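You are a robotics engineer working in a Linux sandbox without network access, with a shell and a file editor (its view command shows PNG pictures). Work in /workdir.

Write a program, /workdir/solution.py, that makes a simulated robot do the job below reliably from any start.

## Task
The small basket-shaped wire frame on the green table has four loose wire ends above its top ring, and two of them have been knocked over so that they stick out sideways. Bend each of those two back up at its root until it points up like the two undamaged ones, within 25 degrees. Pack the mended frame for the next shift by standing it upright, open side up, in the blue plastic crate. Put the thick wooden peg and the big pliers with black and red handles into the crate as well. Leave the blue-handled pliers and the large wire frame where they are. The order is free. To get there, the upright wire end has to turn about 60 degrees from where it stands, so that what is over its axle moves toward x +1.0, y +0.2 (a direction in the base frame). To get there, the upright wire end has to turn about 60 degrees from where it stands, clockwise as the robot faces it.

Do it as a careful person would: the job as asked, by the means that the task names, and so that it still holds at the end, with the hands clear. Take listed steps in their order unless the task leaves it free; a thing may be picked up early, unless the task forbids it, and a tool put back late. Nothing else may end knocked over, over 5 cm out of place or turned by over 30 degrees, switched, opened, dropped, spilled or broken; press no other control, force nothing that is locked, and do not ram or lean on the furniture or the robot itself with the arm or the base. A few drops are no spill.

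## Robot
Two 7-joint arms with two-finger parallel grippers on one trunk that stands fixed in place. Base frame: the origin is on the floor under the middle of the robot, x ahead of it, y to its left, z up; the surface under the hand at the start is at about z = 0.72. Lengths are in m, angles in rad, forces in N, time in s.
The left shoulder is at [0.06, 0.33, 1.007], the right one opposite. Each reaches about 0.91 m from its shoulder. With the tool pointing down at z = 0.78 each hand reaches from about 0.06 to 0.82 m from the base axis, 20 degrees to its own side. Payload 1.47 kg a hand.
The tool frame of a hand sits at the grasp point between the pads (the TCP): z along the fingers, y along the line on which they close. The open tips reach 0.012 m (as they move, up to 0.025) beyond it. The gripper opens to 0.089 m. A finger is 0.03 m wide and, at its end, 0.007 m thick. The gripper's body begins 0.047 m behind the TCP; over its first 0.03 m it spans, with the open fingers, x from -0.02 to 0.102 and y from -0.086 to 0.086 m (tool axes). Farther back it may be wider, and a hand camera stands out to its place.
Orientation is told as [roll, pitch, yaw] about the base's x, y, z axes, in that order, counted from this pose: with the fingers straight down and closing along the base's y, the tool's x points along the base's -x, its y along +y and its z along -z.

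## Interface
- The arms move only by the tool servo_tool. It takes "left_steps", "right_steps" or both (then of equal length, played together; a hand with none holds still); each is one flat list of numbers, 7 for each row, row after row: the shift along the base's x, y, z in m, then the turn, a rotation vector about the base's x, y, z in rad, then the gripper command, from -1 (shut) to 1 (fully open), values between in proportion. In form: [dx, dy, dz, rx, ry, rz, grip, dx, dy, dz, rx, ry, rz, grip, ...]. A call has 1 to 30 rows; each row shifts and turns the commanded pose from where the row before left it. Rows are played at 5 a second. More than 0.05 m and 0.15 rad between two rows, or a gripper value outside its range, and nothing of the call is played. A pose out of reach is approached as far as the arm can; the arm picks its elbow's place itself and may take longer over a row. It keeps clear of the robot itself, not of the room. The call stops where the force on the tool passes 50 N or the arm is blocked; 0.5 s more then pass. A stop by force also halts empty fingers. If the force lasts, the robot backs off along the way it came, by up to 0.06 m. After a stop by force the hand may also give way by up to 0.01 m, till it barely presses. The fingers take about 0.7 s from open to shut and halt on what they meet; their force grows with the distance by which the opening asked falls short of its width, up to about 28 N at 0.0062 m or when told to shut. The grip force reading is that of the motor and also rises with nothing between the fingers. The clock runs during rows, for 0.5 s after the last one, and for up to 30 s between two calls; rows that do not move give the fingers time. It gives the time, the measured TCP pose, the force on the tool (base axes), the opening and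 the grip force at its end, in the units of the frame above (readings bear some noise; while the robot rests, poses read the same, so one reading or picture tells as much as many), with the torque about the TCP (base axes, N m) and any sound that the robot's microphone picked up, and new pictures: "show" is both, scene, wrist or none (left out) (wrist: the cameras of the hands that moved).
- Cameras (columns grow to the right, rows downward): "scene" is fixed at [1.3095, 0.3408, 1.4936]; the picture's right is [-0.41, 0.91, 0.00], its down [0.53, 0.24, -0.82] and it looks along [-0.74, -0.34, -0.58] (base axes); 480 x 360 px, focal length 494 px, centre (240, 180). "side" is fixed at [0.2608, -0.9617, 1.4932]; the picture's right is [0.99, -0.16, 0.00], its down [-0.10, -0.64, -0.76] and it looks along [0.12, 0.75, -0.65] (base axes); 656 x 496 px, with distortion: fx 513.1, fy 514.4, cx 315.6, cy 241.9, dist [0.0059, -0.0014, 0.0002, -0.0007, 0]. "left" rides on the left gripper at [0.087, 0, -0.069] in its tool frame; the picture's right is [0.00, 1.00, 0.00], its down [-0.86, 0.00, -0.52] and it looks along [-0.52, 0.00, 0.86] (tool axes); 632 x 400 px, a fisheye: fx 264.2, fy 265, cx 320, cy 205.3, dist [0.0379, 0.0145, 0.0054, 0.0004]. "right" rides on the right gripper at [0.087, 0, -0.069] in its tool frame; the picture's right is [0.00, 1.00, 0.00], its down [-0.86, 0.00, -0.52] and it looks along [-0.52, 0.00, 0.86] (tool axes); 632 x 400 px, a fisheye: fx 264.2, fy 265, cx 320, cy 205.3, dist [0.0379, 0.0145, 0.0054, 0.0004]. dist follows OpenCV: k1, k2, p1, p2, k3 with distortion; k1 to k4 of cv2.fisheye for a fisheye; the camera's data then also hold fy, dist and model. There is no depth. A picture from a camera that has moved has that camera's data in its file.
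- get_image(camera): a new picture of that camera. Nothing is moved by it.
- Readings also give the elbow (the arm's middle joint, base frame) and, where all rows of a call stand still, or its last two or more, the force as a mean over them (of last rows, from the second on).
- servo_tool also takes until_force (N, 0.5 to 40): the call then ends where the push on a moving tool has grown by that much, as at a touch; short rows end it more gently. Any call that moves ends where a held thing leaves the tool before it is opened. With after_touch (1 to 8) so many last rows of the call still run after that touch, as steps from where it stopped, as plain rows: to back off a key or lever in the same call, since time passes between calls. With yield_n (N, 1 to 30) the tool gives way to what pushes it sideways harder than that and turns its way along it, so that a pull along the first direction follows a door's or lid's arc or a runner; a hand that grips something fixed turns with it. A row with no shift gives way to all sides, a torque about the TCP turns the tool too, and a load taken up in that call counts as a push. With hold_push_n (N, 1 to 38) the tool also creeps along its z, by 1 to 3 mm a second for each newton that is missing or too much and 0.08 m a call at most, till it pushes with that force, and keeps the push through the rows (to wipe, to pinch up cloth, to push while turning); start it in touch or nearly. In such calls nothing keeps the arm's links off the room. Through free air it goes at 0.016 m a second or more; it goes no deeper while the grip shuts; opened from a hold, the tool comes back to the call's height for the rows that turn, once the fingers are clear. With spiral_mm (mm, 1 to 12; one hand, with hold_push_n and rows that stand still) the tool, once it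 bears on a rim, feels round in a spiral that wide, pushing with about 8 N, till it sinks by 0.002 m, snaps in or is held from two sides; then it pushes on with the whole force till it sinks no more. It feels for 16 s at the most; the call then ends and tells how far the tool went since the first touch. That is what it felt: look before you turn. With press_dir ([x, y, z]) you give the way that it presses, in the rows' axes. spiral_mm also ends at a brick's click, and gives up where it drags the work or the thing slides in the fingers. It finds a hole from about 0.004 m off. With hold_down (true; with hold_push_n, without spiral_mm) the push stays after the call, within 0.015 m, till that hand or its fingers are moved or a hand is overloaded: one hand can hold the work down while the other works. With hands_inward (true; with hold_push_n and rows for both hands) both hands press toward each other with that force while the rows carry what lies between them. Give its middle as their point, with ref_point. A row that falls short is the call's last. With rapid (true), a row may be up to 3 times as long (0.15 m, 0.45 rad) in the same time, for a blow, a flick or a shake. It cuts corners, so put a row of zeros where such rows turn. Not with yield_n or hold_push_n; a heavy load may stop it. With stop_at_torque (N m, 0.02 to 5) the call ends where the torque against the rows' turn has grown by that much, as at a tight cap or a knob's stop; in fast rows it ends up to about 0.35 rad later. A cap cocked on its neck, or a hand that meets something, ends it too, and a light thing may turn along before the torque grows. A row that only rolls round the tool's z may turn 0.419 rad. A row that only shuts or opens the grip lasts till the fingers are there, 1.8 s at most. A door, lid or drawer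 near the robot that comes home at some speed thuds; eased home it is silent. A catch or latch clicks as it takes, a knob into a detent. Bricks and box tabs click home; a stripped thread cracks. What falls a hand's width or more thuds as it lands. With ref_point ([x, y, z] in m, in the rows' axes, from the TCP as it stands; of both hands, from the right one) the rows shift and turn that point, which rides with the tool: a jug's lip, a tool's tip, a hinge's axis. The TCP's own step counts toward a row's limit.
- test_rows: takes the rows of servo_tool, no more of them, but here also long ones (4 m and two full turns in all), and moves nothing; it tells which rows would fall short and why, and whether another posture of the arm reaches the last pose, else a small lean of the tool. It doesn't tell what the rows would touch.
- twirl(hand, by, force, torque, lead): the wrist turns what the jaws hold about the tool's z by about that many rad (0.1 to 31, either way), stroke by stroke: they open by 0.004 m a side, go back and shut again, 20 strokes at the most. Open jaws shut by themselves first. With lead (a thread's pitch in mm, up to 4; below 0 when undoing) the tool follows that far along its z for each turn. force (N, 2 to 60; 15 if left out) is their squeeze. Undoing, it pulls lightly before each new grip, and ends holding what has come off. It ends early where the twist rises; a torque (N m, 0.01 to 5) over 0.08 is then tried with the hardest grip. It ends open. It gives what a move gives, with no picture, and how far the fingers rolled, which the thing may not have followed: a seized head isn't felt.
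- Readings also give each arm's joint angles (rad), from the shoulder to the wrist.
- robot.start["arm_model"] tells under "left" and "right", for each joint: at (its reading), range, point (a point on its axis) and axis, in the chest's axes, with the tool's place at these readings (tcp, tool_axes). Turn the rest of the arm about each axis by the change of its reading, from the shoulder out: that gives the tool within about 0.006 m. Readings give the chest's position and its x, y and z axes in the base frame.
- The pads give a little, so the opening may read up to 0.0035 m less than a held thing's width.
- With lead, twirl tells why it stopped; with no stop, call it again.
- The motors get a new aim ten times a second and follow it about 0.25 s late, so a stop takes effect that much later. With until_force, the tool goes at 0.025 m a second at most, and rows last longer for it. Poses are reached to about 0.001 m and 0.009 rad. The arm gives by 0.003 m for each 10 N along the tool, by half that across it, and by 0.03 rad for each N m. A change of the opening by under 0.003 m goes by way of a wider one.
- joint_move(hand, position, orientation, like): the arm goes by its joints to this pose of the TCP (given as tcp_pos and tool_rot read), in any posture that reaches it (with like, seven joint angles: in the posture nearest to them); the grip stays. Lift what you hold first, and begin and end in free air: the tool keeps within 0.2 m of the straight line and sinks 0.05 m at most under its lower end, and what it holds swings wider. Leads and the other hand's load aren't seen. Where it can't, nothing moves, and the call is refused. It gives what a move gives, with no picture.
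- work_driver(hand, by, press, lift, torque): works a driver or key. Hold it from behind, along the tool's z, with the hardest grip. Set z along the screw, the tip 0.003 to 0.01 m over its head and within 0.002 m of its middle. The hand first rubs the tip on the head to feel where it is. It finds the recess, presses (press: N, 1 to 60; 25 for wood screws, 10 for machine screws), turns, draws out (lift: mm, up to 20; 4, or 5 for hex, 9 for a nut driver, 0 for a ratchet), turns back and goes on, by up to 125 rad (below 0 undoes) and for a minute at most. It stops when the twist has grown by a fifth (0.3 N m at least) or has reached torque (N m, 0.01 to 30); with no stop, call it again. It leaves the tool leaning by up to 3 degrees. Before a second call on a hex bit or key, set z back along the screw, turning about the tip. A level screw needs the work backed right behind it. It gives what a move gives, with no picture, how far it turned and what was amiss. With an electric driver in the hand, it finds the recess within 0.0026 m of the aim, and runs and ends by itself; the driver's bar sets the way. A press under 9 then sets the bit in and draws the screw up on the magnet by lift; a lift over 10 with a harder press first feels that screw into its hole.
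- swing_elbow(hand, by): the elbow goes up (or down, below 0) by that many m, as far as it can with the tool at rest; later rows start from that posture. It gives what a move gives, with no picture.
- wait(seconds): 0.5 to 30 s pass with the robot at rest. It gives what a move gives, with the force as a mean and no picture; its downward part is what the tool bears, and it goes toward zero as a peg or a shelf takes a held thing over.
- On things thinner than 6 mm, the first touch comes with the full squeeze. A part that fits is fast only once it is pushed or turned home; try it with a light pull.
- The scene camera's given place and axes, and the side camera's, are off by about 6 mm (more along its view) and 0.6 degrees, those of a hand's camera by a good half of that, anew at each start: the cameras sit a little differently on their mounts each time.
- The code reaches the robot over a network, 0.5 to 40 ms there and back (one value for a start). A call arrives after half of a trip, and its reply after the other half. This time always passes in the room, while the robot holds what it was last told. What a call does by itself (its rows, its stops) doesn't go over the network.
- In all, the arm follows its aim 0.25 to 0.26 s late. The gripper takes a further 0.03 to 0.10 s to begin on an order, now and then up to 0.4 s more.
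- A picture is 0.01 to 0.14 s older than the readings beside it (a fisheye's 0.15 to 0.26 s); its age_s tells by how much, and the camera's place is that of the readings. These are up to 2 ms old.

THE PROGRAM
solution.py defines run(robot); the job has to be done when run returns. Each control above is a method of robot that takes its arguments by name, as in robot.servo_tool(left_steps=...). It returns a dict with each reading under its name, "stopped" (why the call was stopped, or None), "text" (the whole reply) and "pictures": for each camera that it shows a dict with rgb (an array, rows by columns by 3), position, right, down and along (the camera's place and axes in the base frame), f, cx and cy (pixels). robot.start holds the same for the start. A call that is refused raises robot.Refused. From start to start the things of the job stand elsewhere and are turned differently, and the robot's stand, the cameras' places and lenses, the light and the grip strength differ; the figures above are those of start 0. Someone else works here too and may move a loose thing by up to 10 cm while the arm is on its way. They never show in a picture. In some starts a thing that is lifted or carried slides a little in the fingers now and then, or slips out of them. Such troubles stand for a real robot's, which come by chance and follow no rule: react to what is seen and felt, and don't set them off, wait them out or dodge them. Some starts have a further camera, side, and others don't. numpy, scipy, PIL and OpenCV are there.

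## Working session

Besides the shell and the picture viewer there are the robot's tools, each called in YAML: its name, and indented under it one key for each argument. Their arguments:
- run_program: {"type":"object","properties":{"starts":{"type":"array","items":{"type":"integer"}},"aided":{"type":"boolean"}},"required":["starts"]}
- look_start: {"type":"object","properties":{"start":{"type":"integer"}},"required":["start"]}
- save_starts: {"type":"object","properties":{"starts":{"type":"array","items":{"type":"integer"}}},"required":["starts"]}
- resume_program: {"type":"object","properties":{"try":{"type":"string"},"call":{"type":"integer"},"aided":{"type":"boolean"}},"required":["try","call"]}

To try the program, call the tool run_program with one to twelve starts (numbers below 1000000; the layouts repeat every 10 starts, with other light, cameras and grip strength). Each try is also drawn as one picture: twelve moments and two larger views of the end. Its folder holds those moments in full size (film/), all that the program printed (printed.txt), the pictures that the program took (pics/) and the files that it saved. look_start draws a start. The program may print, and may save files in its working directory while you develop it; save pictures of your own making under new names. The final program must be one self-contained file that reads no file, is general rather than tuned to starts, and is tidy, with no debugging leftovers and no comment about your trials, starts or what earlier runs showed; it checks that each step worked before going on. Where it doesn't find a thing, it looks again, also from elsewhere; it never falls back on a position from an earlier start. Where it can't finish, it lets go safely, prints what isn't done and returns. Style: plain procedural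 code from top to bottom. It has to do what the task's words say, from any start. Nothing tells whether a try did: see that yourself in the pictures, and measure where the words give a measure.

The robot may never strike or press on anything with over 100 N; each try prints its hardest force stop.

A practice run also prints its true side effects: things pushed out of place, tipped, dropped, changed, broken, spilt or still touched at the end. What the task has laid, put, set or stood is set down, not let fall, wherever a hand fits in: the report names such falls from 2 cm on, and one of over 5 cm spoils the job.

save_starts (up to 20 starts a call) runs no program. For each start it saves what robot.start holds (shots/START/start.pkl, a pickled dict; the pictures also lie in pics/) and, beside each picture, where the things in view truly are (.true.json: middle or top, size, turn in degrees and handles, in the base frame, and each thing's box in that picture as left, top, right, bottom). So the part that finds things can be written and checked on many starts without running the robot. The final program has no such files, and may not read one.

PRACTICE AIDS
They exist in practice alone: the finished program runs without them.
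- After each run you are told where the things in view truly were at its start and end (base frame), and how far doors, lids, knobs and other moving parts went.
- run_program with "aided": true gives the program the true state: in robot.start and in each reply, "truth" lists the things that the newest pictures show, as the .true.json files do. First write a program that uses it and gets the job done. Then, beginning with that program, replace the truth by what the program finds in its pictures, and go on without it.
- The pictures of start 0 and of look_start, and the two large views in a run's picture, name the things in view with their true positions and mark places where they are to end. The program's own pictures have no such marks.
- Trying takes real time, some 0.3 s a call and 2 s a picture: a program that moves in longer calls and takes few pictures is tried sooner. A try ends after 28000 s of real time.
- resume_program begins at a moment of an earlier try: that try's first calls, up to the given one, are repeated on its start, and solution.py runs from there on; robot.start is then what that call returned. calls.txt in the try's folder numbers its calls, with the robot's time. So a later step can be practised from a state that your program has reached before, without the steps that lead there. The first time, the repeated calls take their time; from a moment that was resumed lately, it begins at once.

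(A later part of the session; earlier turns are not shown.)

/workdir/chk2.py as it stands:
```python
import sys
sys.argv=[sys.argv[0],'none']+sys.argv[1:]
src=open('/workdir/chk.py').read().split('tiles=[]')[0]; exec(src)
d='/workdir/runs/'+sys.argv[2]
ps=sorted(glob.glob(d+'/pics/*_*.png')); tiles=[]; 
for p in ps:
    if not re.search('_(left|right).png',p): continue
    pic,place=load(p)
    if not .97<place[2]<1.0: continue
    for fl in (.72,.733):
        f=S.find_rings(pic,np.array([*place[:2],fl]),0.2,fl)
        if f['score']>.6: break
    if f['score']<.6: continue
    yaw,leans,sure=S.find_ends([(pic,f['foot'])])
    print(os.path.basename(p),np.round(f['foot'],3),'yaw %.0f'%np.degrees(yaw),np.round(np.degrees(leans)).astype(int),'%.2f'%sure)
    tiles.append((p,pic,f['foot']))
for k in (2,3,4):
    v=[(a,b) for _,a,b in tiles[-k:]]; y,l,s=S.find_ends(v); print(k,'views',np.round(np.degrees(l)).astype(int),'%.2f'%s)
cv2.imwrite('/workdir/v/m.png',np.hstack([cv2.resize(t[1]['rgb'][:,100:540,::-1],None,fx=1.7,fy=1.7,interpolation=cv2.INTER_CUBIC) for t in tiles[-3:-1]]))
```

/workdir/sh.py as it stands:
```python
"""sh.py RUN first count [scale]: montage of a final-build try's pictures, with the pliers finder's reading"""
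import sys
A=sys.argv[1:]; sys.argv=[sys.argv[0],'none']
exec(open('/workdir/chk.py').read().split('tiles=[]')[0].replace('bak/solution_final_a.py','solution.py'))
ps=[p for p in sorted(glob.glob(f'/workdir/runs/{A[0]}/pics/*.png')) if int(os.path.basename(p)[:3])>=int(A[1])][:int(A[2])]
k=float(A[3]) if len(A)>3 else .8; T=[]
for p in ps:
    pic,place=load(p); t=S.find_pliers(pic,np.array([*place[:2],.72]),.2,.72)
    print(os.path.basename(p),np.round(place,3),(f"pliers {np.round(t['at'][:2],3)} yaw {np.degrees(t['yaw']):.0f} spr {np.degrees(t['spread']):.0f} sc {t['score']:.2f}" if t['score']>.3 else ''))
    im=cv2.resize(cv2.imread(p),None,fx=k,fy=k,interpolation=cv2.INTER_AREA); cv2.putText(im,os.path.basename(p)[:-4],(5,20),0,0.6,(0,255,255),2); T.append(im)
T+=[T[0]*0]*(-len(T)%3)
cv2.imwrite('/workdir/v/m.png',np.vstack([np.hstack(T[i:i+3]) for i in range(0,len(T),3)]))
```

run_program:
  starts: [120,121,122,123,124,125,126,127,128,129]

```text
start 120: the program ran to its end; ended at 632 s after 372 calls; force stops 0; side effects: none; picture: runs/053_start120/film.png
truly, at the start (base frame, m): small started wire frame middle [0.64, -0.05, 0.77], turned 180.0 degrees; crate top [0.681, 0.259, 0.733], turned 180.0 degrees; thick wooden mandrel middle [0.37, -0.233, 0.78], turned 87.0 degrees; combination pliers middle [0.423, -0.469, 0.728], turned -98.0 degrees; small blue pliers middle [0.419, 0.0, 0.727], turned -85.0 degrees; pliers handle middle [0.443, 0.012, 0.726], turned to 6.0 degrees (shut 0.0, open 32.0); raised wire end tip middle [0.614, -0.493, 0.987], turned to -0.0 degrees (shut 0.0, open 178.0); raised wire end middle middle [0.595, -0.508, 0.977], turned to 0.0 degrees (shut 0.0, open 178.0)
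truly, at the end (base frame, m): small started wire frame middle [0.755, 0.249, 0.784], turned -151.0 degrees; crate top [0.682, 0.261, 0.733], turned 180.0 degrees; thick wooden mandrel middle [0.559, 0.213, 0.793], turned 168.0 degrees; combination pliers middle [0.633, 0.266, 0.742], turned 89.0 degrees; raised wire end middle [0.58, -0.517, 0.966], turned to -0.0 degrees (shut 0.0, open 178.0); raised wire end middle middle [0.595, -0.508, 0.977], turned to 0.0 degrees (shut 0.0, open 178.0); raised wire end tip middle [0.614, -0.493, 0.987], turned to -0.0 degrees (shut 0.0, open 178.0); steel parts dish middle [0.43, 0.68, 0.741], turned 180.0 degrees
truly, parts that move: pliers handle turns from 0 (shut) to 32 (open) degrees: 6 at the start, -0 to 26.3 on the way, 0 at the end; raised wire end tip turns from 0 (shut) to 178 (open) degrees: -0 at the start, -0 to -0 on the way, -0 at the end; raised wire end middle turns from 0 (shut) to 178 (open) degrees: 0 at the start, 0 to 0 on the way, 0 at the end; pliers handle turns from 0 (shut) to 32 (open) degrees: 6 at the start, 6 to 6 on the way, 6 at the end; pliers handle turns from 0 (shut) to 32 (open) degrees: 1 at the start, 1 to 1.9 on the way, 1.9 at the end; raised wire end turns from 0 (shut) to 178 (open) degrees: -0 at the start, -0 to -0 on the way, -0 at the end; upright wire end tip turns from 0 (shut) to 178 (open) degrees: -0 at the start, -0 to -0 on the way, 0 at the end; upright wire end middle turns from 0 (shut) to 178 (open) degrees: 0 at the start, 0 to 0 on the way, -0 at the end
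Trouble: the picture does not show the pliers between the fingers
Trouble: the pliers slipped out of the fingers

start 121: the program ran to its end; ended at 526 s after 303 calls; force stops 0; side effects: none; picture: runs/053_start121/film.png
truly, at the start (base frame, m): small started wire frame middle [0.64, 0.05, 0.77], turned 180.0 degrees; crate top [0.681, 0.359, 0.733], turned 180.0 degrees; thick wooden mandrel middle [0.737, -0.137, 0.78], turned -18.0 degrees; combination pliers middle [0.397, -0.518, 0.728], turned 86.0 degrees; raised wire end tip middle [0.614, -0.393, 0.987], turned to -0.0 degrees (shut 0.0, open 178.0); raised wire end middle middle [0.595, -0.408, 0.977], turned to 0.0 degrees (shut 0.0, open 178.0); small blue pliers middle [0.419, 0.1, 0.727], turned -85.0 degrees
truly, at the end (base frame, m): small started wire frame middle [0.756, 0.36, 0.784], turned -147.0 degrees; crate top [0.681, 0.359, 0.733], turned 180.0 degrees; thick wooden mandrel middle [0.554, 0.327, 0.793], turned 11.0 degrees; combination pliers middle [0.629, 0.366, 0.742], turned 90.0 degrees; raised wire end middle [0.58, -0.417, 0.966], turned to -0.0 degrees (shut 0.0, open 178.0); raised wire end middle middle [0.595, -0.408, 0.977], turned to 0.0 degrees (shut 0.0, open 178.0); raised wire end tip middle [0.614, -0.393, 0.987], turned to -0.0 degrees (shut 0.0, open 178.0); long cut length of wire middle [0.37, 0.445, 0.721]; short cut length of wire middle [0.404, 0.41, 0.721]; middle cut length of wire middle [0.439, 0.43, 0.721]
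truly, parts that move: raised wire end tip turns from 0 (shut) to 178 (open) degrees: -0 at the start, -0 to -0 on the way, -0 at the end; raised wire end middle turns from 0 (shut) to 178 (open) degrees: 0 at the start, 0 to 0 on the way, 0 at the end; pliers handle turns from 0 (shut) to 32 (open) degrees: 1 at the start, -0 to 6 on the way, 0 at the end; pliers handle turns from 0 (shut) to 32 (open) degrees: 1 at the start, 1 to 1 on the way, 1 at the end; pliers handle turns from 0 (shut) to 32 (open) degrees: 6 at the start, 6 to 6 on the way, 6 at the end; short hooked wire end middle turns from 0 (shut) to 178 (open) degrees: 0 at the start, 0 to 0 on the way, 0 at the end; short hooked wire end tip turns from 0 (shut) to 178 (open) degrees: -0 at the start, -0 to -0 on the way, -0 at the end; upright wire end tip turns from 0 (shut) to 178 (open) degrees: -0 at the start, -0 to -0 on the way, -0 at the end

start 122: the program ran to its end; ended at 414 s after 245 calls; force stops 0; side effects: none; picture: runs/053_start122/film.png
truly, at the start (base frame, m): small started wire frame middle [0.59, 0.0, 0.77], turned 180.0 degrees; crate top [0.631, 0.309, 0.733], turned 180.0 degrees; thick wooden mandrel middle [0.625, -0.155, 0.78], turned -143.0 degrees; combination pliers middle [0.364, -0.282, 0.728], turned -82.0 degrees; small blue pliers middle [0.369, 0.05, 0.727], turned -85.0 degrees; pliers handle middle [0.393, 0.062, 0.726], turned to 6.0 degrees (shut 0.0, open 32.0); raised wire end tip middle [0.564, -0.443, 0.987], turned to -0.0 degrees (shut 0.0, open 178.0); pliers handle middle [0.388, -0.264, 0.728], turned to 1.0 degrees (shut 0.0, open 32.0); raised wire end middle middle [0.545, -0.458, 0.977], turned to 0.0 degrees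 (shut 0.0, open 178.0)
truly, at the end (base frame, m): small started wire frame middle [0.702, 0.299, 0.784], turned 121.0 degrees; crate top [0.631, 0.309, 0.733], turned 180.0 degrees; thick wooden mandrel middle [0.504, 0.289, 0.793], turned 52.0 degrees; combination pliers middle [0.56, 0.294, 0.741], turned -90.0 degrees; raised wire end middle [0.53, -0.467, 0.966], turned to -0.0 degrees (shut 0.0, open 178.0); raised wire end middle middle [0.545, -0.458, 0.977], turned to 0.0 degrees (shut 0.0, open 178.0); raised wire end tip middle [0.564, -0.443, 0.987], turned to -0.0 degrees (shut 0.0, open 178.0); straight wire end tip middle [0.543, -0.348, 0.869], turned to -0.0 degrees (shut 0.0, open 178.0); steel parts dish middle [0.38, 0.73, 0.741], turned 180.0 degrees; long cut length of wire middle [0.32, 0.395, 0.721]; wire S-hook middle [0.46, 0.62, 0.722], turned -55.0 degrees; middle cut length of wire middle [0.389, 0.38, 0.721]; short cut length of wire middle [0.354, 0.36, 0.721]
truly, parts that move: pliers handle turns from 0 (shut) to 32 (open) degrees: 6 at the start, 6 to 6 on the way, 6 at the end; raised wire end tip turns from 0 (shut) to 178 (open) degrees: -0 at the start, -0 to -0 on the way, -0 at the end; pliers handle turns from 0 (shut) to 32 (open) degrees: 1 at the start, -0 to 1 on the way, -0 at the end; raised wire end middle turns from 0 (shut) to 178 (open) degrees: 0 at the start, 0 to 0 on the way, 0 at the end; pliers handle turns from 0 (shut) to 32 (open) degrees: 6 at the start, -0 to 6 on the way, -0 at the end; raised wire end turns from 0 (shut) to 178 (open) degrees: -0 at the start, -0 to -0 on the way, -0 at the end; short hooked wire end middle turns from 0 (shut) to 178 (open) degrees: 0 at the start, 0 to 0 on the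 way, 0 at the end; upright wire end tip turns from 0 (shut) to 178 (open) degrees: -0 at the start, -0 to -0 on the way, -0 at the end

start 123: the program ran to its end; ended at 460 s after 284 calls; force stops 0; side effects: none; picture: runs/053_start123/film.png
truly, at the start (base frame, m): small started wire frame middle [0.54, 0.0, 0.77], turned -180.0 degrees; crate top [0.581, 0.309, 0.733], turned 180.0 degrees; thick wooden mandrel middle [0.574, -0.229, 0.78], turned 136.0 degrees; combination pliers middle [0.298, -0.547, 0.728], turned -63.0 degrees; raised wire end tip middle [0.515, -0.443, 0.987], turned to -0.0 degrees (shut 0.0, open 178.0); raised wire end middle middle [0.495, -0.458, 0.977], turned to 0.0 degrees (shut 0.0, open 178.0); pliers handle middle [0.343, 0.062, 0.726], turned to 6.0 degrees (shut 0.0, open 32.0); small blue pliers middle [0.319, 0.05, 0.727], turned -85.0 degrees
truly, at the end (base frame, m): small started wire frame middle [0.656, 0.306, 0.784], turned -150.0 degrees; crate top [0.581, 0.309, 0.733], turned 180.0 degrees; thick wooden mandrel middle [0.449, 0.287, 0.793], turned 15.0 degrees; combination pliers middle [0.513, 0.296, 0.741], turned -90.0 degrees; raised wire end middle [0.48, -0.466, 0.966], turned to -0.0 degrees (shut 0.0, open 178.0); raised wire end middle middle [0.495, -0.458, 0.977], turned to 0.0 degrees (shut 0.0, open 178.0); raised wire end tip middle [0.515, -0.443, 0.987], turned to -0.0 degrees (shut 0.0, open 178.0); straight wire end tip middle [0.493, -0.348, 0.869], turned to -0.0 degrees (shut 0.0, open 178.0); short hooked wire end middle middle [0.682, -0.51, 0.988], turned to 0.0 degrees (shut 0.0, open 178.0); short hooked wire end tip middle [0.693, -0.511,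 0.997], turned to -0.0 degrees (shut 0.0, open 178.0); upright wire end tip middle [0.595, 0.369, 0.9], turned to 0.5 degrees (shut 0.0, open 178.0); large wire frame middle [0.606, -0.516, 0.87], turned -180.0 degrees; steel parts dish middle [0.33, 0.73, 0.741], turned 180.0 degrees; long cut length of wire middle [0.27, 0.395, 0.721]; upright wire end middle middle [0.596, 0.368, 0.868], turned to 0.1 degrees (shut 0.0, open 178.0); middle cut length of wire middle [0.339, 0.38, 0.721]
truly, parts that move: raised wire end tip turns from 0 (shut) to 178 (open) degrees: -0 at the start, -0 to -0 on the way, -0 at the end; raised wire end middle turns from 0 (shut) to 178 (open) degrees: 0 at the start, 0 to 0 on the way, 0 at the end; pliers handle turns from 0 (shut) to 32 (open) degrees: 6 at the start, -0 to 6 on the way, -0 at the end; pliers handle turns from 0 (shut) to 32 (open) degrees: 1 at the start, 1 to 1 on the way, 1 at the end; short hooked wire end middle turns from 0 (shut) to 178 (open) degrees: 0 at the start, 0 to 0 on the way, 0 at the end; pliers handle turns from 0 (shut) to 32 (open) degrees: 6 at the start, 6 to 6 on the way, 6 at the end; raised wire end turns from 0 (shut) to 178 (open) degrees: -0 at the start, -0 to -0 on the way, -0 at the end; short hooked wire end tip turns from 0 (shut) to 178 (open) degrees: -0 at the start, -0 to -0 on the way, -0 at the end

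start 124: the program ran to its end; ended at 464 s after 291 calls; force stops 0; side effects: none; picture: runs/053_start124/film.png
truly, at the start (base frame, m): small started wire frame middle [0.54, 0.0, 0.77], turned 180.0 degrees; crate top [0.581, 0.309, 0.733], turned 180.0 degrees; thick wooden mandrel middle [0.529, -0.196, 0.78], turned 122.0 degrees; combination pliers middle [0.261, -0.501, 0.728], turned -91.0 degrees; raised wire end tip middle [0.514, -0.443, 0.987], turned to -0.0 degrees (shut 0.0, open 178.0); raised wire end middle middle [0.495, -0.458, 0.977], turned to 0.0 degrees (shut 0.0, open 178.0)
truly, at the end (base frame, m): small started wire frame middle [0.654, 0.296, 0.784], turned -150.0 degrees; crate top [0.581, 0.309, 0.733], turned 180.0 degrees; thick wooden mandrel middle [0.452, 0.279, 0.793], turned -78.0 degrees; combination pliers middle [0.512, 0.296, 0.741], turned -90.0 degrees; raised wire end middle [0.48, -0.467, 0.966], turned to -0.0 degrees (shut 0.0, open 178.0); raised wire end middle middle [0.495, -0.458, 0.977], turned to 0.0 degrees (shut 0.0, open 178.0); raised wire end tip middle [0.514, -0.443, 0.987], turned to -0.0 degrees (shut 0.0, open 178.0); short hooked wire end middle middle [0.682, -0.51, 0.988], turned to 0.0 degrees (shut 0.0, open 178.0); short hooked wire end tip middle [0.693, -0.511, 0.997], turned to -0.0 degrees (shut 0.0, open 178.0); large wire frame middle [0.606, -0.516, 0.87], turned 180.0 degrees; wire S-hook middle [0.41, 0.62, 0.722], turned -55.0 degrees; upright wire end tip middle [0.594, 0.359, 0.9], turned to 0.3 degrees (shut 0.0, open 178.0); steel parts dish middle [0.33, 0.73, 0.741], turned 180.0 degrees; long cut length of wire middle [0.27, 0.395, 0.721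]; upright wire end middle middle [0.595, 0.358, 0.868], turned to 0.2 degrees (shut 0.0, open 178.0); middle cut length of wire middle [0.339, 0.38, 0.721]
truly, parts that move: raised wire end tip turns from 0 (shut) to 178 (open) degrees: -0 at the start, -0 to -0 on the way, -0 at the end; raised wire end middle turns from 0 (shut) to 178 (open) degrees: 0 at the start, 0 to 0 on the way, 0 at the end; pliers handle turns from 0 (shut) to 32 (open) degrees: 1 at the start, -0 to 6 on the way, 0 at the end; pliers handle turns from 0 (shut) to 32 (open) degrees: 1 at the start, 1 to 1 on the way, 1 at the end; pliers handle turns from 0 (shut) to 32 (open) degrees: 6 at the start, 6 to 6 on the way, 6 at the end; raised wire end turns from 0 (shut) to 178 (open) degrees: -0 at the start, -0 to -0 on the way, -0 at the end; short hooked wire end middle turns from 0 (shut) to 178 (open) degrees: 0 at the start, 0 to 0 on the way, 0 at the end; short hooked wire end tip turns from 0 (shut) to 178 (open) degrees: -0 at the start, -0 to -0 on the way, -0 at the end
Trouble: the peg slipped out of the fingers

start 125: the program ran to its end; ended at 478 s after 274 calls; force stops 0; side effects: none; picture: runs/053_start125/film.png
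truly, at the start (base frame, m): small started wire frame middle [0.66, -0.125, 0.77], turned 164.0 degrees; crate top [0.711, 0.233, 0.733], turned 173.0 degrees; thick wooden mandrel middle [0.415, -0.231, 0.78], turned -4.0 degrees; combination pliers middle [0.394, -0.612, 0.728], turned -94.0 degrees
truly, at the end (base frame, m): small started wire frame middle [0.792, 0.221, 0.784], turned -153.0 degrees; crate top [0.712, 0.233, 0.733], turned 173.0 degrees; thick wooden mandrel middle [0.586, 0.285, 0.793], turned 139.0 degrees; combination pliers middle [0.684, 0.243, 0.742], turned 84.0 degrees; raised wire end middle [0.58, -0.517, 0.966], turned to -0.0 degrees (shut 0.0, open 178.0); raised wire end middle middle [0.595, -0.508, 0.977], turned to 0.0 degrees (shut 0.0, open 178.0); raised wire end tip middle [0.614, -0.493, 0.987], turned to -0.0 degrees (shut 0.0, open 178.0); steel parts dish middle [0.43, 0.68, 0.741], turned 180.0 degrees; wire S-hook middle [0.51, 0.57, 0.722], turned -55.0 degrees
truly, parts that move: pliers handle turns from 0 (shut) to 32 (open) degrees: 1 at the start, 0 to 6 on the way, 0 at the end; pliers handle turns from 0 (shut) to 32 (open) degrees: 6 at the start, 6 to 6 on the way, 6 at the end; pliers handle turns from 0 (shut) to 32 (open) degrees: 1 at the start, 1 to 1 on the way, 1 at the end; raised wire end turns from 0 (shut) to 178 (open) degrees: -0 at the start, -0 to -0 on the way, -0 at the end; raised wire end middle turns from 0 (shut) to 178 (open) degrees: 0 at the start, 0 to 0 on the way, 0 at the end; raised wire end tip turns from 0 (shut) to 178 (open) degrees: -0 at the start, -0 to -0 on the way, -0 at the end; short hooked wire end middle turns from 0 (shut) to 178 (open) degrees: 0 at the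 start, 0 to 0 on the way, 0 at the end; upright wire end turns from 0 (shut) to 178 (open) degrees: -60 at the start, -60 to 2.4 on the way, 2.4 at the end

start 126: the program ran to its end; ended at 401 s after 275 calls; force stops 0; side effects: none; picture: runs/053_start126/film.png
truly, at the start (base frame, m): small started wire frame middle [0.54, 0.05, 0.77], turned 180.0 degrees; crate top [0.581, 0.359, 0.733], turned 180.0 degrees; thick wooden mandrel middle [0.571, -0.105, 0.78], turned 142.0 degrees; combination pliers middle [0.315, -0.305, 0.728], turned -89.0 degrees; upright wire end tip middle [0.407, 0.018, 0.845], turned to -0.0 degrees (shut 0.0, open 178.0); upright wire end middle middle [0.431, 0.024, 0.833], turned to -0.0 degrees (shut 0.0, open 178.0); plastic crate middle [0.581, 0.358, 0.806], turned 180.0 degrees; raised wire end tip middle [0.514, -0.393, 0.987], turned to -0.0 degrees (shut 0.0, open 178.0); raised wire end middle middle [0.495, -0.408, 0.977], turned to 0.0 degrees (shut 0.0, open 178.0); pliers handle middle [0.343, 0.112, 0.726], turned to 6.0 degrees (shut 0.0, open 32.0); small blue pliers middle [0.319, 0.1, 0.727], turned -85.0 degrees; middle cut length of wire middle [0.339, 0.43, 0.721]; pliers handle middle [0.341, -0.291, 0.728], turned to 1.0 degrees (shut 0.0, open 32.0); short cut length of wire middle [0.304, 0.41, 0.721]; long piece of binding wire middle [0.692, 0.154, 0.721]
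truly, at the end (base frame, m): small started wire frame middle [0.654, 0.352, 0.784], turned 116.0 degrees; crate top [0.581, 0.359, 0.733], turned 180.0 degrees; thick wooden mandrel middle [0.453, 0.311, 0.793], turned 135.0 degrees; combination pliers middle [0.514, 0.347, 0.741], turned -90.0 degrees; raised wire end middle [0.48, -0.417, 0.966], turned to -0.0 degrees (shut 0.0, open 178.0); raised wire end middle middle [0.495, -0.408, 0.977], turned to 0.0 degrees (shut 0.0, open 178.0); raised wire end tip middle [0.514, -0.393, 0.987], turned to -0.0 degrees (shut 0.0, open 178.0); upright wire end tip middle [0.596, 0.421, 0.89], turned to 0.5 degrees (shut 0.0, open 178.0); straight wire end tip middle [0.493, -0.298, 0.869], turned to -0.0 degrees (shut 0.0, open 178.0); straight wire end middle middle [0.499, -0.304, 0.86], turned to -0.0 degrees (shut 0.0, open 178.0); short hooked wire end middle middle [0.682, -0.46, 0.988], turned to 0.0 degrees (shut 0.0, open 178.0); long cut length of wire middle [0.27, 0.445, 0.721]; middle cut length of wire middle [0.339, 0.43, 0.721]; short hooked wire end tip middle [0.693, -0.461, 0.997], turned to -0.0 degrees (shut 0.0, open 178.0); large wire frame middle [0.606, -0.466, 0.87], turned 180.0 degrees; short cut length of wire middle [0.304, 0.41, 0.721]
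truly, parts that move: upright wire end tip turns from 0 (shut) to 178 (open) degrees: -0 at the start, -0 to 0.5 on the way, 0.5 at the end; upright wire end middle turns from 0 (shut) to 178 (open) degrees: -0 at the start, -0 to 0.2 on the way, 0.2 at the end; raised wire end tip turns from 0 (shut) to 178 (open) degrees: -0 at the start, -0 to -0 on the way, -0 at the end; raised wire end middle turns from 0 (shut) to 178 (open) degrees: 0 at the start, 0 to 0 on the way, 0 at the end; pliers handle turns from 0 (shut) to 32 (open) degrees: 6 at the start, 6 to 6 on the way, 6 at the end; pliers handle turns from 0 (shut) to 32 (open) degrees: 1 at the start, 1 to 1 on the way, 1 at the end; pliers handle turns from 0 (shut) to 32 (open) degrees: 6 at the start, -0 to 6 on the way, -0 at the end; raised wire end turns from 0 (shut) to 178 (open) degrees: -0 at the start, -0 to -0 on the way, -0 at the end
Trouble: the pliers slipped out of the fingers

start 127: the program ran to its end; ended at 618 s after 365 calls; force stops 0; side effects: none; picture: runs/053_start127/film.png
truly, at the start (base frame, m): small started wire frame middle [0.567, -0.018, 0.77], turned 172.0 degrees; crate top [0.631, 0.309, 0.733], turned 180.0 degrees; thick wooden mandrel middle [0.664, -0.195, 0.78], turned 72.0 degrees; combination pliers middle [0.346, -0.542, 0.728], turned -81.0 degrees; small blue pliers middle [0.369, 0.05, 0.727], turned -85.0 degrees; pliers handle middle [0.393, 0.062, 0.726], turned to 6.0 degrees (shut 0.0, open 32.0); raised wire end tip middle [0.564, -0.443, 0.987], turned to -0.0 degrees (shut 0.0, open 178.0); raised wire end middle middle [0.545, -0.458, 0.977], turned to 0.0 degrees (shut 0.0, open 178.0); raised wire end middle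 [0.53, -0.467, 0.966], turned to -0.0 degrees (shut 0.0, open 178.0); short cut length of wire middle [0.354, 0.36, 0.721]
truly, at the end (base frame, m): small started wire frame middle [0.703, 0.309, 0.784], turned -149.0 degrees; crate top [0.631, 0.309, 0.733], turned 180.0 degrees; thick wooden mandrel middle [0.5, 0.281, 0.793], turned 134.0 degrees; combination pliers middle [0.565, 0.295, 0.741], turned -88.0 degrees; raised wire end middle [0.53, -0.467, 0.966], turned to -0.0 degrees (shut 0.0, open 178.0); raised wire end middle middle [0.545, -0.458, 0.977], turned to 0.0 degrees (shut 0.0, open 178.0); raised wire end tip middle [0.564, -0.443, 0.987], turned to -0.0 degrees (shut 0.0, open 178.0); straight wire end tip middle [0.543, -0.348, 0.869], turned to -0.0 degrees (shut 0.0, open 178.0); steel parts dish middle [0.38, 0.73, 0.741], turned 180.0 degrees; long cut length of wire middle [0.32, 0.395, 0.721]; wire S-hook middle [0.46, 0.62, 0.722], turned -55.0 degrees; middle cut length of wire middle [0.389, 0.38, 0.721]; upright wire end tip middle [0.641, 0.37, 0.9], turned to 0.3 degrees (shut 0.0, open 178.0)
truly, parts that move: pliers handle turns from 0 (shut) to 32 (open) degrees: 6 at the start, -0 to 8.2 on the way, -0 at the end; raised wire end tip turns from 0 (shut) to 178 (open) degrees: -0 at the start, -0 to -0 on the way, -0 at the end; raised wire end middle turns from 0 (shut) to 178 (open) degrees: 0 at the start, 0 to 0 on the way, 0 at the end; raised wire end turns from 0 (shut) to 178 (open) degrees: -0 at the start, -0 to -0 on the way, -0 at the end; pliers handle turns from 0 (shut) to 32 (open) degrees: 6 at the start, 6 to 6 on the way, 6 at the end; pliers handle turns from 0 (shut) to 32 (open) degrees: 1 at the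 start, 1 to 1 on the way, 1 at the end; short hooked wire end middle turns from 0 (shut) to 178 (open) degrees: 0 at the start, 0 to 0 on the way, 0 at the end; short hooked wire end tip turns from 0 (shut) to 178 (open) degrees: -0 at the start, -0 to -0 on the way, -0 at the end
Trouble: the hand met something on its way to the pliers

start 128: the program ran to its end; ended at 571 s after 358 calls; force stops 0; side effects: none; picture: runs/053_start128/film.png
truly, at the start (base frame, m): small started wire frame middle [0.54, 0.0, 0.77], turned -180.0 degrees; crate top [0.581, 0.309, 0.733], turned 180.0 degrees; thick wooden mandrel middle [0.31, -0.09, 0.78], turned 34.0 degrees; combination pliers middle [0.295, -0.616, 0.728], turned -122.0 degrees; raised wire end tip middle [0.515, -0.443, 0.987], turned to -0.0 degrees (shut 0.0, open 178.0); raised wire end middle middle [0.495, -0.458, 0.977], turned to 0.0 degrees (shut 0.0, open 178.0); pliers handle middle [0.343, 0.062, 0.726], turned to 6.0 degrees (shut 0.0, open 32.0)
truly, at the end (base frame, m): small started wire frame middle [0.655, 0.3, 0.784], turned -148.0 degrees; crate top [0.581, 0.309, 0.733], turned 180.0 degrees; thick wooden mandrel middle [0.451, 0.275, 0.793], turned 35.0 degrees; combination pliers middle [0.514, 0.295, 0.741], turned -90.0 degrees; raised wire end middle [0.48, -0.466, 0.966], turned to -0.0 degrees (shut 0.0, open 178.0); raised wire end middle middle [0.495, -0.458, 0.977], turned to 0.0 degrees (shut 0.0, open 178.0); raised wire end tip middle [0.515, -0.443, 0.987], turned to -0.0 degrees (shut 0.0, open 178.0); short hooked wire end middle middle [0.682, -0.51, 0.988], turned to 0.0 degrees (shut 0.0, open 178.0); short hooked wire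 end tip middle [0.693, -0.511, 0.997], turned to -0.0 degrees (shut 0.0, open 178.0); large wire frame middle [0.606, -0.516, 0.87], turned -180.0 degrees; upright wire end tip middle [0.593, 0.36, 0.9], turned to 0.3 degrees (shut 0.0, open 178.0); steel parts dish middle [0.33, 0.73, 0.741], turned 180.0 degrees; long cut length of wire middle [0.27, 0.395, 0.721]; upright wire end middle middle [0.594, 0.36, 0.868], turned to 0.5 degrees (shut 0.0, open 178.0); middle cut length of wire middle [0.339, 0.38, 0.721]; short cut length of wire middle [0.304, 0.36, 0.721]
truly, parts that move: raised wire end tip turns from 0 (shut) to 178 (open) degrees: -0 at the start, -0 to -0 on the way, -0 at the end; raised wire end middle turns from 0 (shut) to 178 (open) degrees: 0 at the start, 0 to 0 on the way, 0 at the end; pliers handle turns from 0 (shut) to 32 (open) degrees: 6 at the start, -0 to 6 on the way, -0 at the end; pliers handle turns from 0 (shut) to 32 (open) degrees: 1 at the start, 1 to 1 on the way, 1 at the end; pliers handle turns from 0 (shut) to 32 (open) degrees: 6 at the start, 6 to 6 on the way, 6 at the end; raised wire end turns from 0 (shut) to 178 (open) degrees: -0 at the start, -0 to -0 on the way, -0 at the end; short hooked wire end middle turns from 0 (shut) to 178 (open) degrees: 0 at the start, 0 to 0 on the way, 0 at the end; short hooked wire end tip turns from 0 (shut) to 178 (open) degrees: -0 at the start, -0 to -0 on the way, -0 at the end

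start 129: the program ran to its end; ended at 568 s after 333 calls; force stops 0; side effects: none; picture: runs/053_start129/film.png
truly, at the start (base frame, m): small started wire frame middle [0.59, 0.0, 0.77], turned 180.0 degrees; crate top [0.631, 0.309, 0.733], turned 180.0 degrees; thick wooden mandrel middle [0.656, -0.262, 0.78], turned -155.0 degrees; combination pliers middle [0.365, -0.469, 0.728], turned 92.0 degrees; small blue pliers middle [0.369, 0.05, 0.727], turned -85.0 degrees; pliers handle middle [0.393, 0.062, 0.726], turned to 6.0 degrees (shut 0.0, open 32.0); raised wire end tip middle [0.564, -0.443, 0.987], turned to -0.0 degrees (shut 0.0, open 178.0); raised wire end middle middle [0.545, -0.458, 0.977], turned to 0.0 degrees (shut 0.0, open 178.0); raised wire end middle [0.53, -0.467, 0.966], turned to -0.0 degrees (shut 0.0, open 178.0); short cut length of wire middle [0.354, 0.36, 0.721]
truly, at the end (base frame, m): small started wire frame middle [0.702, 0.318, 0.784], turned -58.0 degrees; crate top [0.631, 0.309, 0.733], turned 180.0 degrees; thick wooden mandrel middle [0.5, 0.278, 0.793], turned -64.0 degrees; combination pliers middle [0.58, 0.309, 0.742], turned 90.0 degrees; raised wire end middle [0.53, -0.467, 0.966], turned to -0.0 degrees (shut 0.0, open 178.0); raised wire end middle middle [0.545, -0.458, 0.977], turned to 0.0 degrees (shut 0.0, open 178.0); raised wire end tip middle [0.564, -0.443, 0.987], turned to -0.0 degrees (shut 0.0, open 178.0); steel parts dish middle [0.38, 0.73, 0.741], turned 180.0 degrees; long cut length of wire middle [0.32, 0.395, 0.721]; wire S-hook middle [0.46, 0.62, 0.722], turned -55.0 degrees; upright wire end tip middle [0.638, 0.381, 0.896], turned to -0.0 degrees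 (shut 0.0, open 178.0); middle cut length of wire middle [0.389, 0.38, 0.721]; short cut length of wire middle [0.354, 0.36, 0.721]
truly, parts that move: pliers handle turns from 0 (shut) to 32 (open) degrees: 6 at the start, 0 to 6 on the way, 0 at the end; raised wire end tip turns from 0 (shut) to 178 (open) degrees: -0 at the start, -0 to -0 on the way, -0 at the end; raised wire end middle turns from 0 (shut) to 178 (open) degrees: 0 at the start, 0 to 0 on the way, 0 at the end; raised wire end turns from 0 (shut) to 178 (open) degrees: -0 at the start, -0 to -0 on the way, -0 at the end; pliers handle turns from 0 (shut) to 32 (open) degrees: 6 at the start, 6 to 6 on the way, 6 at the end; pliers handle turns from 0 (shut) to 32 (open) degrees: 1 at the start, 1 to 1 on the way, 1 at the end; short hooked wire end middle turns from 0 (shut) to 178 (open) degrees: 0 at the start, 0 to 0 on the way, 0 at the end; upright wire end tip turns from 0 (shut) to 178 (open) degrees: -0 at the start, -0 to -0 on the way, -0 at the end
Trouble: the picture does not show the pliers between the fingers
```

```bash
cd /workdir && cmp solution.py bak/solution_final_e.py && echo same; python3 chk.py 053; cp v/m.png v/m053.png; grep -c "Not done" runs/05[23]_start*/printed.txt | grep -v ":0"
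```

```text
same
053_start120 frame [0.755 0.245 0.732] leans [4 4 3 6] sure 0.15
053_start121 frame [0.756 0.363 0.738] leans [2 2 6 5] sure 0.21
053_start122 frame [0.702 0.298 0.735] leans [2 4 4 4] sure 0.18
053_start123 frame [0.657 0.306 0.735] leans [12  2 -4  4] sure 0.16
053_start124 frame [0.654 0.298 0.739] leans [-5  2  4  4] sure 0.21
053_start125 frame [0.793 0.223 0.731] leans [4 4 3 4] sure 0.21
053_start126 frame [0.658 0.352 0.737] leans [ 1 -1  6  2] sure 0.12
053_start127 frame [0.696 0.309 0.732] leans [4 1 2 4] sure 0.17
053_start128 frame [0.656 0.303 0.736] leans [20  2  2  4] sure 0.13
053_start129 frame [0.701 0.319 0.73 ] leans [1 4 5 2] sure 0.32
```

View /workdir/v/m053.png

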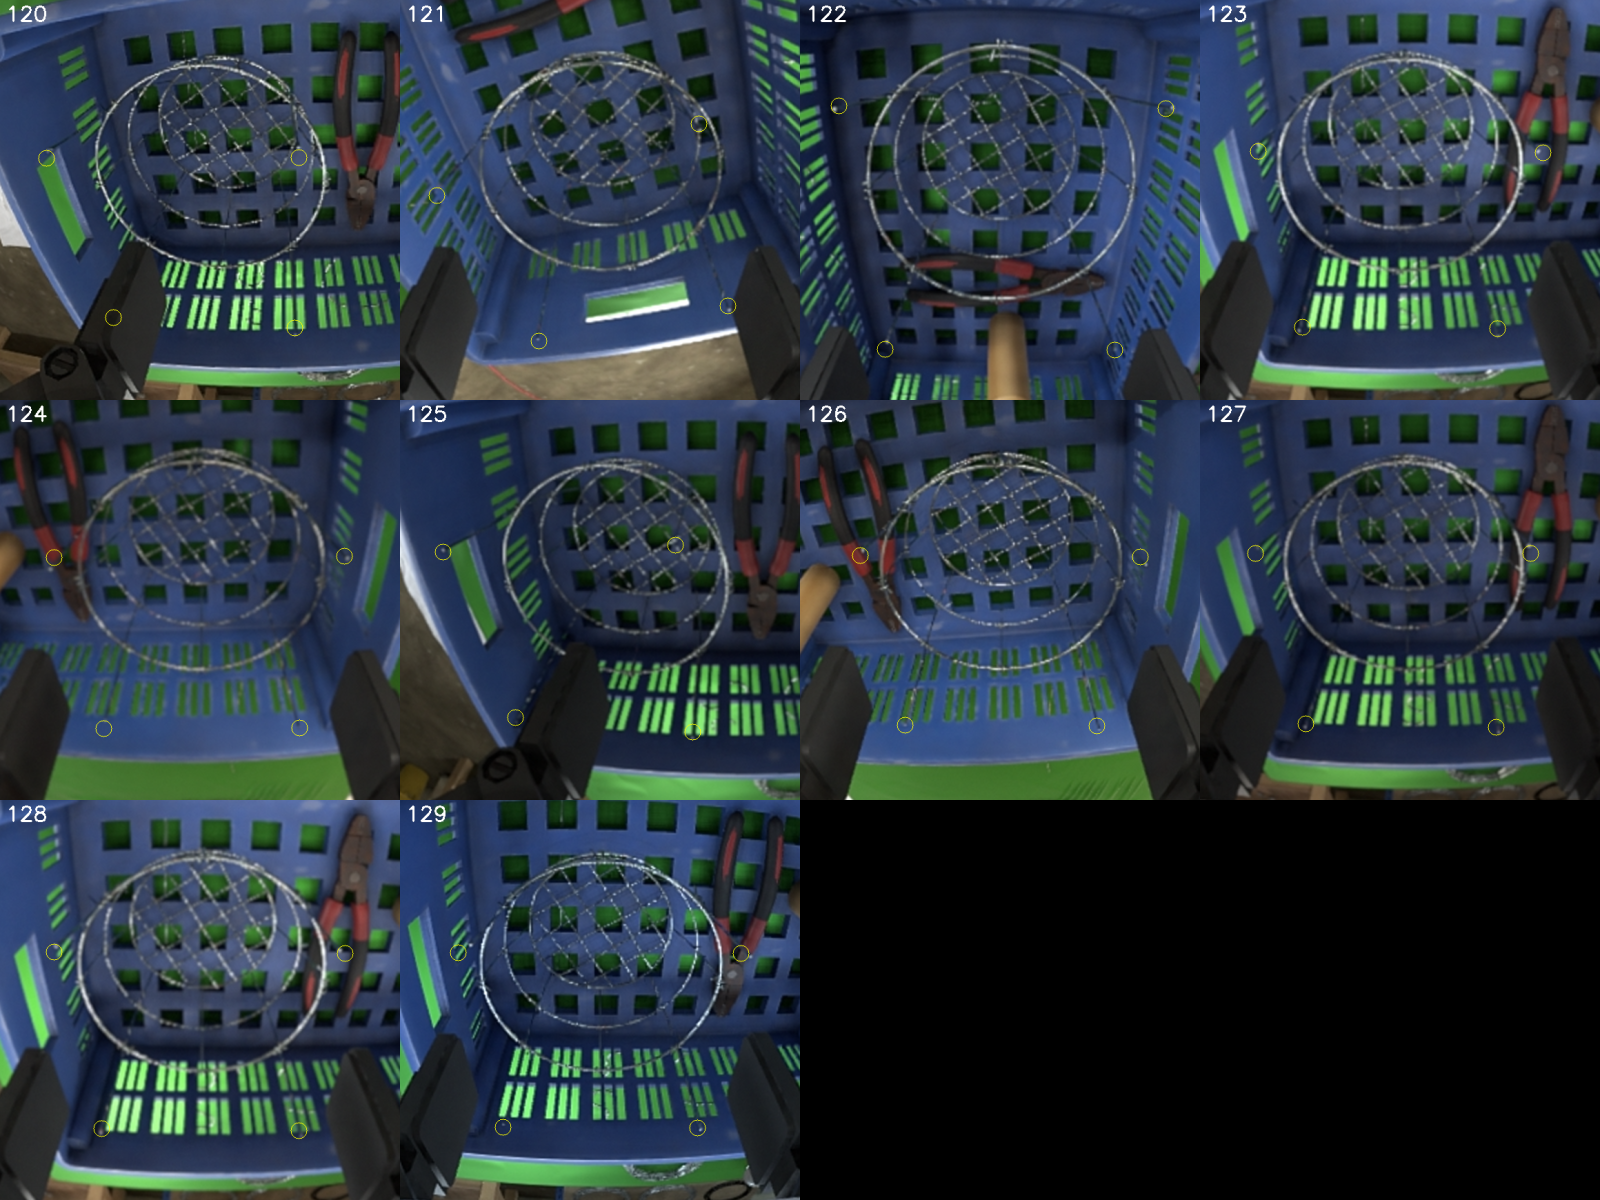

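View /workdir/runs/053_start120/film.png

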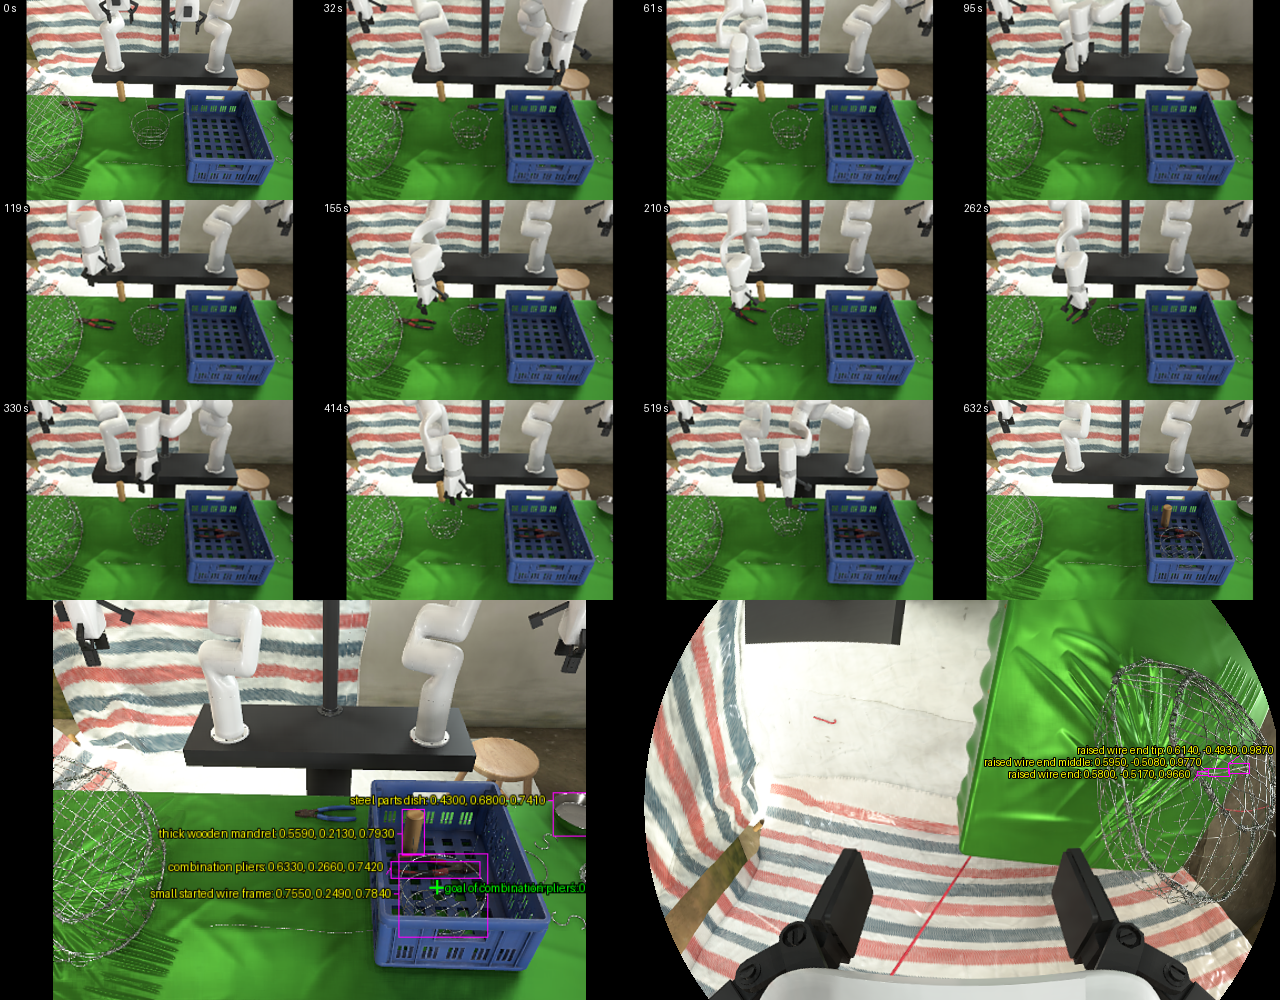

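```bash
cd /workdir && for s in 128 123; do echo "== $s"; python3 chk2.py 053_start$s | tail -12; done; ls runs/053_start120/film | tr '\n' ' '; python3 - <<'E'
import cv2,glob,numpy as np
f=sorted(glob.glob('/workdir/runs/053_start120/film/*'))
print([ (p.split('/')[-1],cv2.imread(p).shape) for p in f if p.endswith('png')][:30])
E
for s in 120 126 127; do echo "== $s"; python3 sh.py 053_start$s 40 24 0.5; cp v/m.png v/m$s.png; done
```

```text
== 128
363_left.png [0.652 0.3   0.736] yaw 44 [ 4 -7  1  4] 0.11
367_left.png [0.652 0.3   0.737] yaw 44 [ 4 -8  0  4] 0.10
371_left.png [0.656 0.303 0.736] yaw 45 [ -8 -36   5   4] 0.05
375_left.png [0.659 0.3   0.737] yaw 53 [-8  1 12 -1] 0.07
379_left.png [0.659 0.299 0.737] yaw 45 [12  4 -8  4] 0.09
383_left.png [0.659 0.299 0.739] yaw 44 [ 17 -30  12   4] 0.03
391_left.png [0.658 0.302 0.738] yaw 68 [  2 -20  -5 -24] 0.00
396_left.png [0.656 0.303 0.736] yaw 45 [-8 -1  4  4] 0.08
400_left.png [0.659 0.299 0.737] yaw 45 [12  4 -9  4] 0.16
2 views [20  3  2  4] 0.13
3 views [18  3  2  4] 0.08
4 views [19  2  4  4] 0.04
== 123
224_left.png [ 0.407 -0.178  0.722] yaw 41 [-2 -5  4  5] 0.04
228_left.png [ 0.408 -0.178  0.721] yaw 41 [0 0 4 4] 0.14
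232_left.png [ 0.409 -0.179  0.721] yaw 41 [ 2  7 12  4] 0.10
263_left.png [0.656 0.307 0.734] yaw 43 [1 0 2 3] 0.09
267_left.png [0.657 0.306 0.734] yaw 44 [-8  3  1  4] 0.03
271_left.png [0.656 0.304 0.734] yaw 43 [ 3  3 -8  4] 0.09
310_left.png [0.658 0.305 0.735] yaw 43 [-24   6   2 -24] 0.00
318_left.png [0.657 0.306 0.734] yaw 44 [ -8 -23   2   4] 0.09
323_left.png [0.656 0.305 0.734] yaw 31 [-21   0 -17 -24] 0.13
2 views [12  2 -2  4] 0.04
3 views [-5  2  2  3] 0.05
4 views [6 2 1 3] 0.03
00_0s.png 01_32s.png 02_61s.png 03_95s.png 04_119s.png 05_155s.png 06_210s.png 07_262s.png 08_330s.png 09_414s.png 10_519s.png 11_632s.png [('00_0s.png', (400, 640, 3)), ('01_32s.png', (400, 640, 3)), ('02_61s.png', (400, 640, 3)), ('03_95s.png', (400, 640, 3)), ('04_119s.png', (400, 640, 3)), ('05_155s.png', (400, 640, 3)), ('06_210s.png', (400, 640, 3)), ('07_262s.png', (400, 640, 3)), ('08_330s.png', (400, 640, 3)), ('09_414s.png', (400, 640, 3)), ('10_519s.png', (400, 640, 3)), ('11_632s.png', (400, 640, 3))]
== 120
040_right.png [ 0.377 -0.443  0.979] pliers [ 0.429 -0.468] yaw 262 spr 0 sc 0.91
048_right.png [ 0.423 -0.362  0.833] pliers [ 0.431 -0.466] yaw 261 spr 0 sc 0.91
054_right.png [ 0.417 -0.387  0.748] pliers [ 0.441 -0.464] yaw 252 spr 20 sc 0.42
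069_left.png [ 0.422 -0.187  0.98 ] pliers [ 0.493 -0.287] yaw 245 spr 26 sc 0.76
077_right.png [ 0.483 -0.303  0.831] pliers [ 0.494 -0.289] yaw 246 spr 24 sc 0.92
083_right.png [ 0.485 -0.306  0.744] pliers [ 0.559 -0.334] yaw 261 spr 0 sc 0.49
094_left.png [ 0.427 -0.189  0.979] pliers [ 0.559 -0.332] yaw 260 spr 0 sc 0.62
099_left.png [ 0.417 -0.215  0.98 ] pliers [ 0.563 -0.338] yaw 260 spr 0 sc 0.88
106_right.png [ 0.539 -0.292  0.98 ] pliers [ 0.56  -0.335] yaw 261 spr 0 sc 0.91
112_right.png [ 0.549 -0.254  0.834] pliers [ 0.562 -0.334] yaw 261 spr 0 sc 0.93
118_right.png [ 0.55  -0.254  0.745] pliers [ 0.408 -0.194] yaw 233 spr 40 sc 0.32
134_left.png [ 0.414 -0.195  0.982] pliers [ 0.482 -0.294] yaw 247 spr 22 sc 0.76
141_right.png [ 0.471 -0.314  0.832] pliers [ 0.483 -0.298] yaw 248 spr 20 sc 0.92
147_right.png [ 0.475 -0.314  0.742] pliers [ 0.484 -0.296] yaw 247 spr 18 sc 0.78
160_left.png [ 0.415 -0.196  0.982] pliers [ 0.479 -0.296] yaw 248 spr 0 sc 0.75
167_right.png [ 0.485 -0.28   0.83 ] pliers [ 0.481 -0.3  ] yaw 248 spr 0 sc 0.91
173_right.png [ 0.487 -0.282  0.739] pliers [ 0.482 -0.296] yaw 249 spr 0 sc 0.64
193_left.png [ 0.472 -0.153  0.981] pliers [ 0.506 -0.196] yaw 148 spr 0 sc 0.88
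197_left.png [ 0.52  -0.176  0.831] pliers [ 0.504 -0.198] yaw 148 spr 0 sc 0.93
203_left.png [ 0.522 -0.207  0.741] pliers [ 0.505 -0.199] yaw 148 spr 0 sc 0.64
213_left.png [0.622 0.251 0.987] pliers [0.515 0.312] yaw 59 spr 0 sc 0.65
221_left.png [0.622 0.25  0.981] pliers [0.623 0.274] yaw 89 spr 0 sc 0.84
226_left.png [ 0.563 -0.059  0.98 ] 
230_left.png [0.629 0.004 0.98 ] pliers [0.619 0.195] yaw 111 spr 8 sc 0.43
== 126
043_left.png [ 0.303 -0.257  0.981] pliers [ 0.327 -0.299] yaw 271 spr 1 sc 0.91
050_left.png [ 0.327 -0.283  0.83 ] pliers [ 0.322 -0.308] yaw 271 spr 0 sc 0.94
056_left.png [ 0.321 -0.285  0.742] pliers [ 0.323 -0.306] yaw 271 spr 0 sc 0.64
068_left.png [ 0.311 -0.259  0.98 ] pliers [ 0.319 -0.303] yaw 271 spr 0 sc 0.93
073_left.png [ 0.315 -0.284  0.829] pliers [ 0.32  -0.308] yaw 271 spr 0 sc 0.94
079_left.png [ 0.321 -0.287  0.743] pliers [ 0.32  -0.308] yaw 271 spr 0 sc 0.68
092_left.png [0.522 0.361 0.988] pliers [0.393 0.32 ] yaw 43 spr 0 sc 0.65
104_left.png [0.522 0.345 0.982] pliers [0.519 0.341] yaw 270 spr 1 sc 0.89
109_left.png [0.568 0.093 0.976] 
113_left.png [0.576 0.023 0.983] 
118_left.png [0.467 0.096 0.896] 
124_left.png [0.469 0.094 0.807] 
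141_left.png [ 0.365 -0.141  0.981] 
146_left.png [ 0.462 -0.142  0.978] 
154_right.png [0.317 0.006 0.886] 
158_right.png [ 0.328 -0.057  0.836] 
172_left.png [ 0.365 -0.143  0.981] 
176_left.png [ 0.403 -0.196  0.978] 
181_left.png [ 0.53  -0.     0.875] 
186_left.png [ 0.497 -0.061  0.841] 
198_left.png [ 0.454 -0.144  0.98 ] 
204_left.png [ 0.407 -0.185  0.981] 
209_left.png [ 0.362 -0.138  0.979] 
213_left.png [ 0.361 -0.139  0.98 ] 
== 127
046_right.png [ 0.352 -0.547  0.98 ] pliers [ 0.351 -0.539] yaw 279 spr 0 sc 0.89
056_right.png [ 0.328 -0.523  0.835] pliers [ 0.354 -0.538] yaw 279 spr 0 sc 0.93
073_right.png [ 0.354 -0.54   0.981] pliers [ 0.418 -0.555] yaw 316 spr 0 sc 0.88
077_right.png [ 0.341 -0.507  0.977] pliers [ 0.418 -0.554] yaw 316 spr 0 sc 0.88
085_right.png [ 0.317 -0.538  0.835] pliers [ 0.421 -0.556] yaw 316 spr 0 sc 0.75
091_right.png [ 0.341 -0.522  0.75 ] pliers [ 0.419 -0.555] yaw 315 spr 1 sc 0.63
103_right.png [ 0.379 -0.715  0.981] pliers [ 0.381 -0.72 ] yaw 310 spr 8 sc 0.84
108_right.png [ 0.369 -0.706  0.828] pliers [ 0.38  -0.719] yaw 310 spr 7 sc 0.85
114_right.png [ 0.367 -0.705  0.739] pliers [ 0.38 -0.72] yaw 310 spr 6 sc 0.69
137_left.png [ 0.413 -0.217  0.981] pliers [ 0.436 -0.239] yaw 250 spr 0 sc 0.89
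142_left.png [ 0.441 -0.219  0.829] pliers [ 0.424 -0.236] yaw 250 spr 0 sc 0.93
147_left.png [ 0.43  -0.22   0.741] pliers [ 0.424 -0.235] yaw 250 spr 0 sc 0.68
159_left.png [0.571 0.314 0.988] pliers [0.654 0.251] yaw 242 spr 0 sc 0.67
170_left.png [0.573 0.296 0.981] pliers [0.567 0.293] yaw 271 spr 0 sc 0.88
174_left.png [0.6   0.022 0.979] 
179_left.png [ 0.529 -0.053  0.981] 
183_left.png [0.502 0.033 0.899] 
188_left.png [0.508 0.032 0.806] 
205_left.png [ 0.441 -0.189  0.981] 
210_left.png [ 0.486 -0.141  0.98 ] 
219_right.png [ 0.372 -0.069  0.888] 
223_right.png [ 0.392 -0.116  0.838] 
238_left.png [ 0.447 -0.196  0.985] 
246_left.png [ 0.481 -0.146  0.976] 
```

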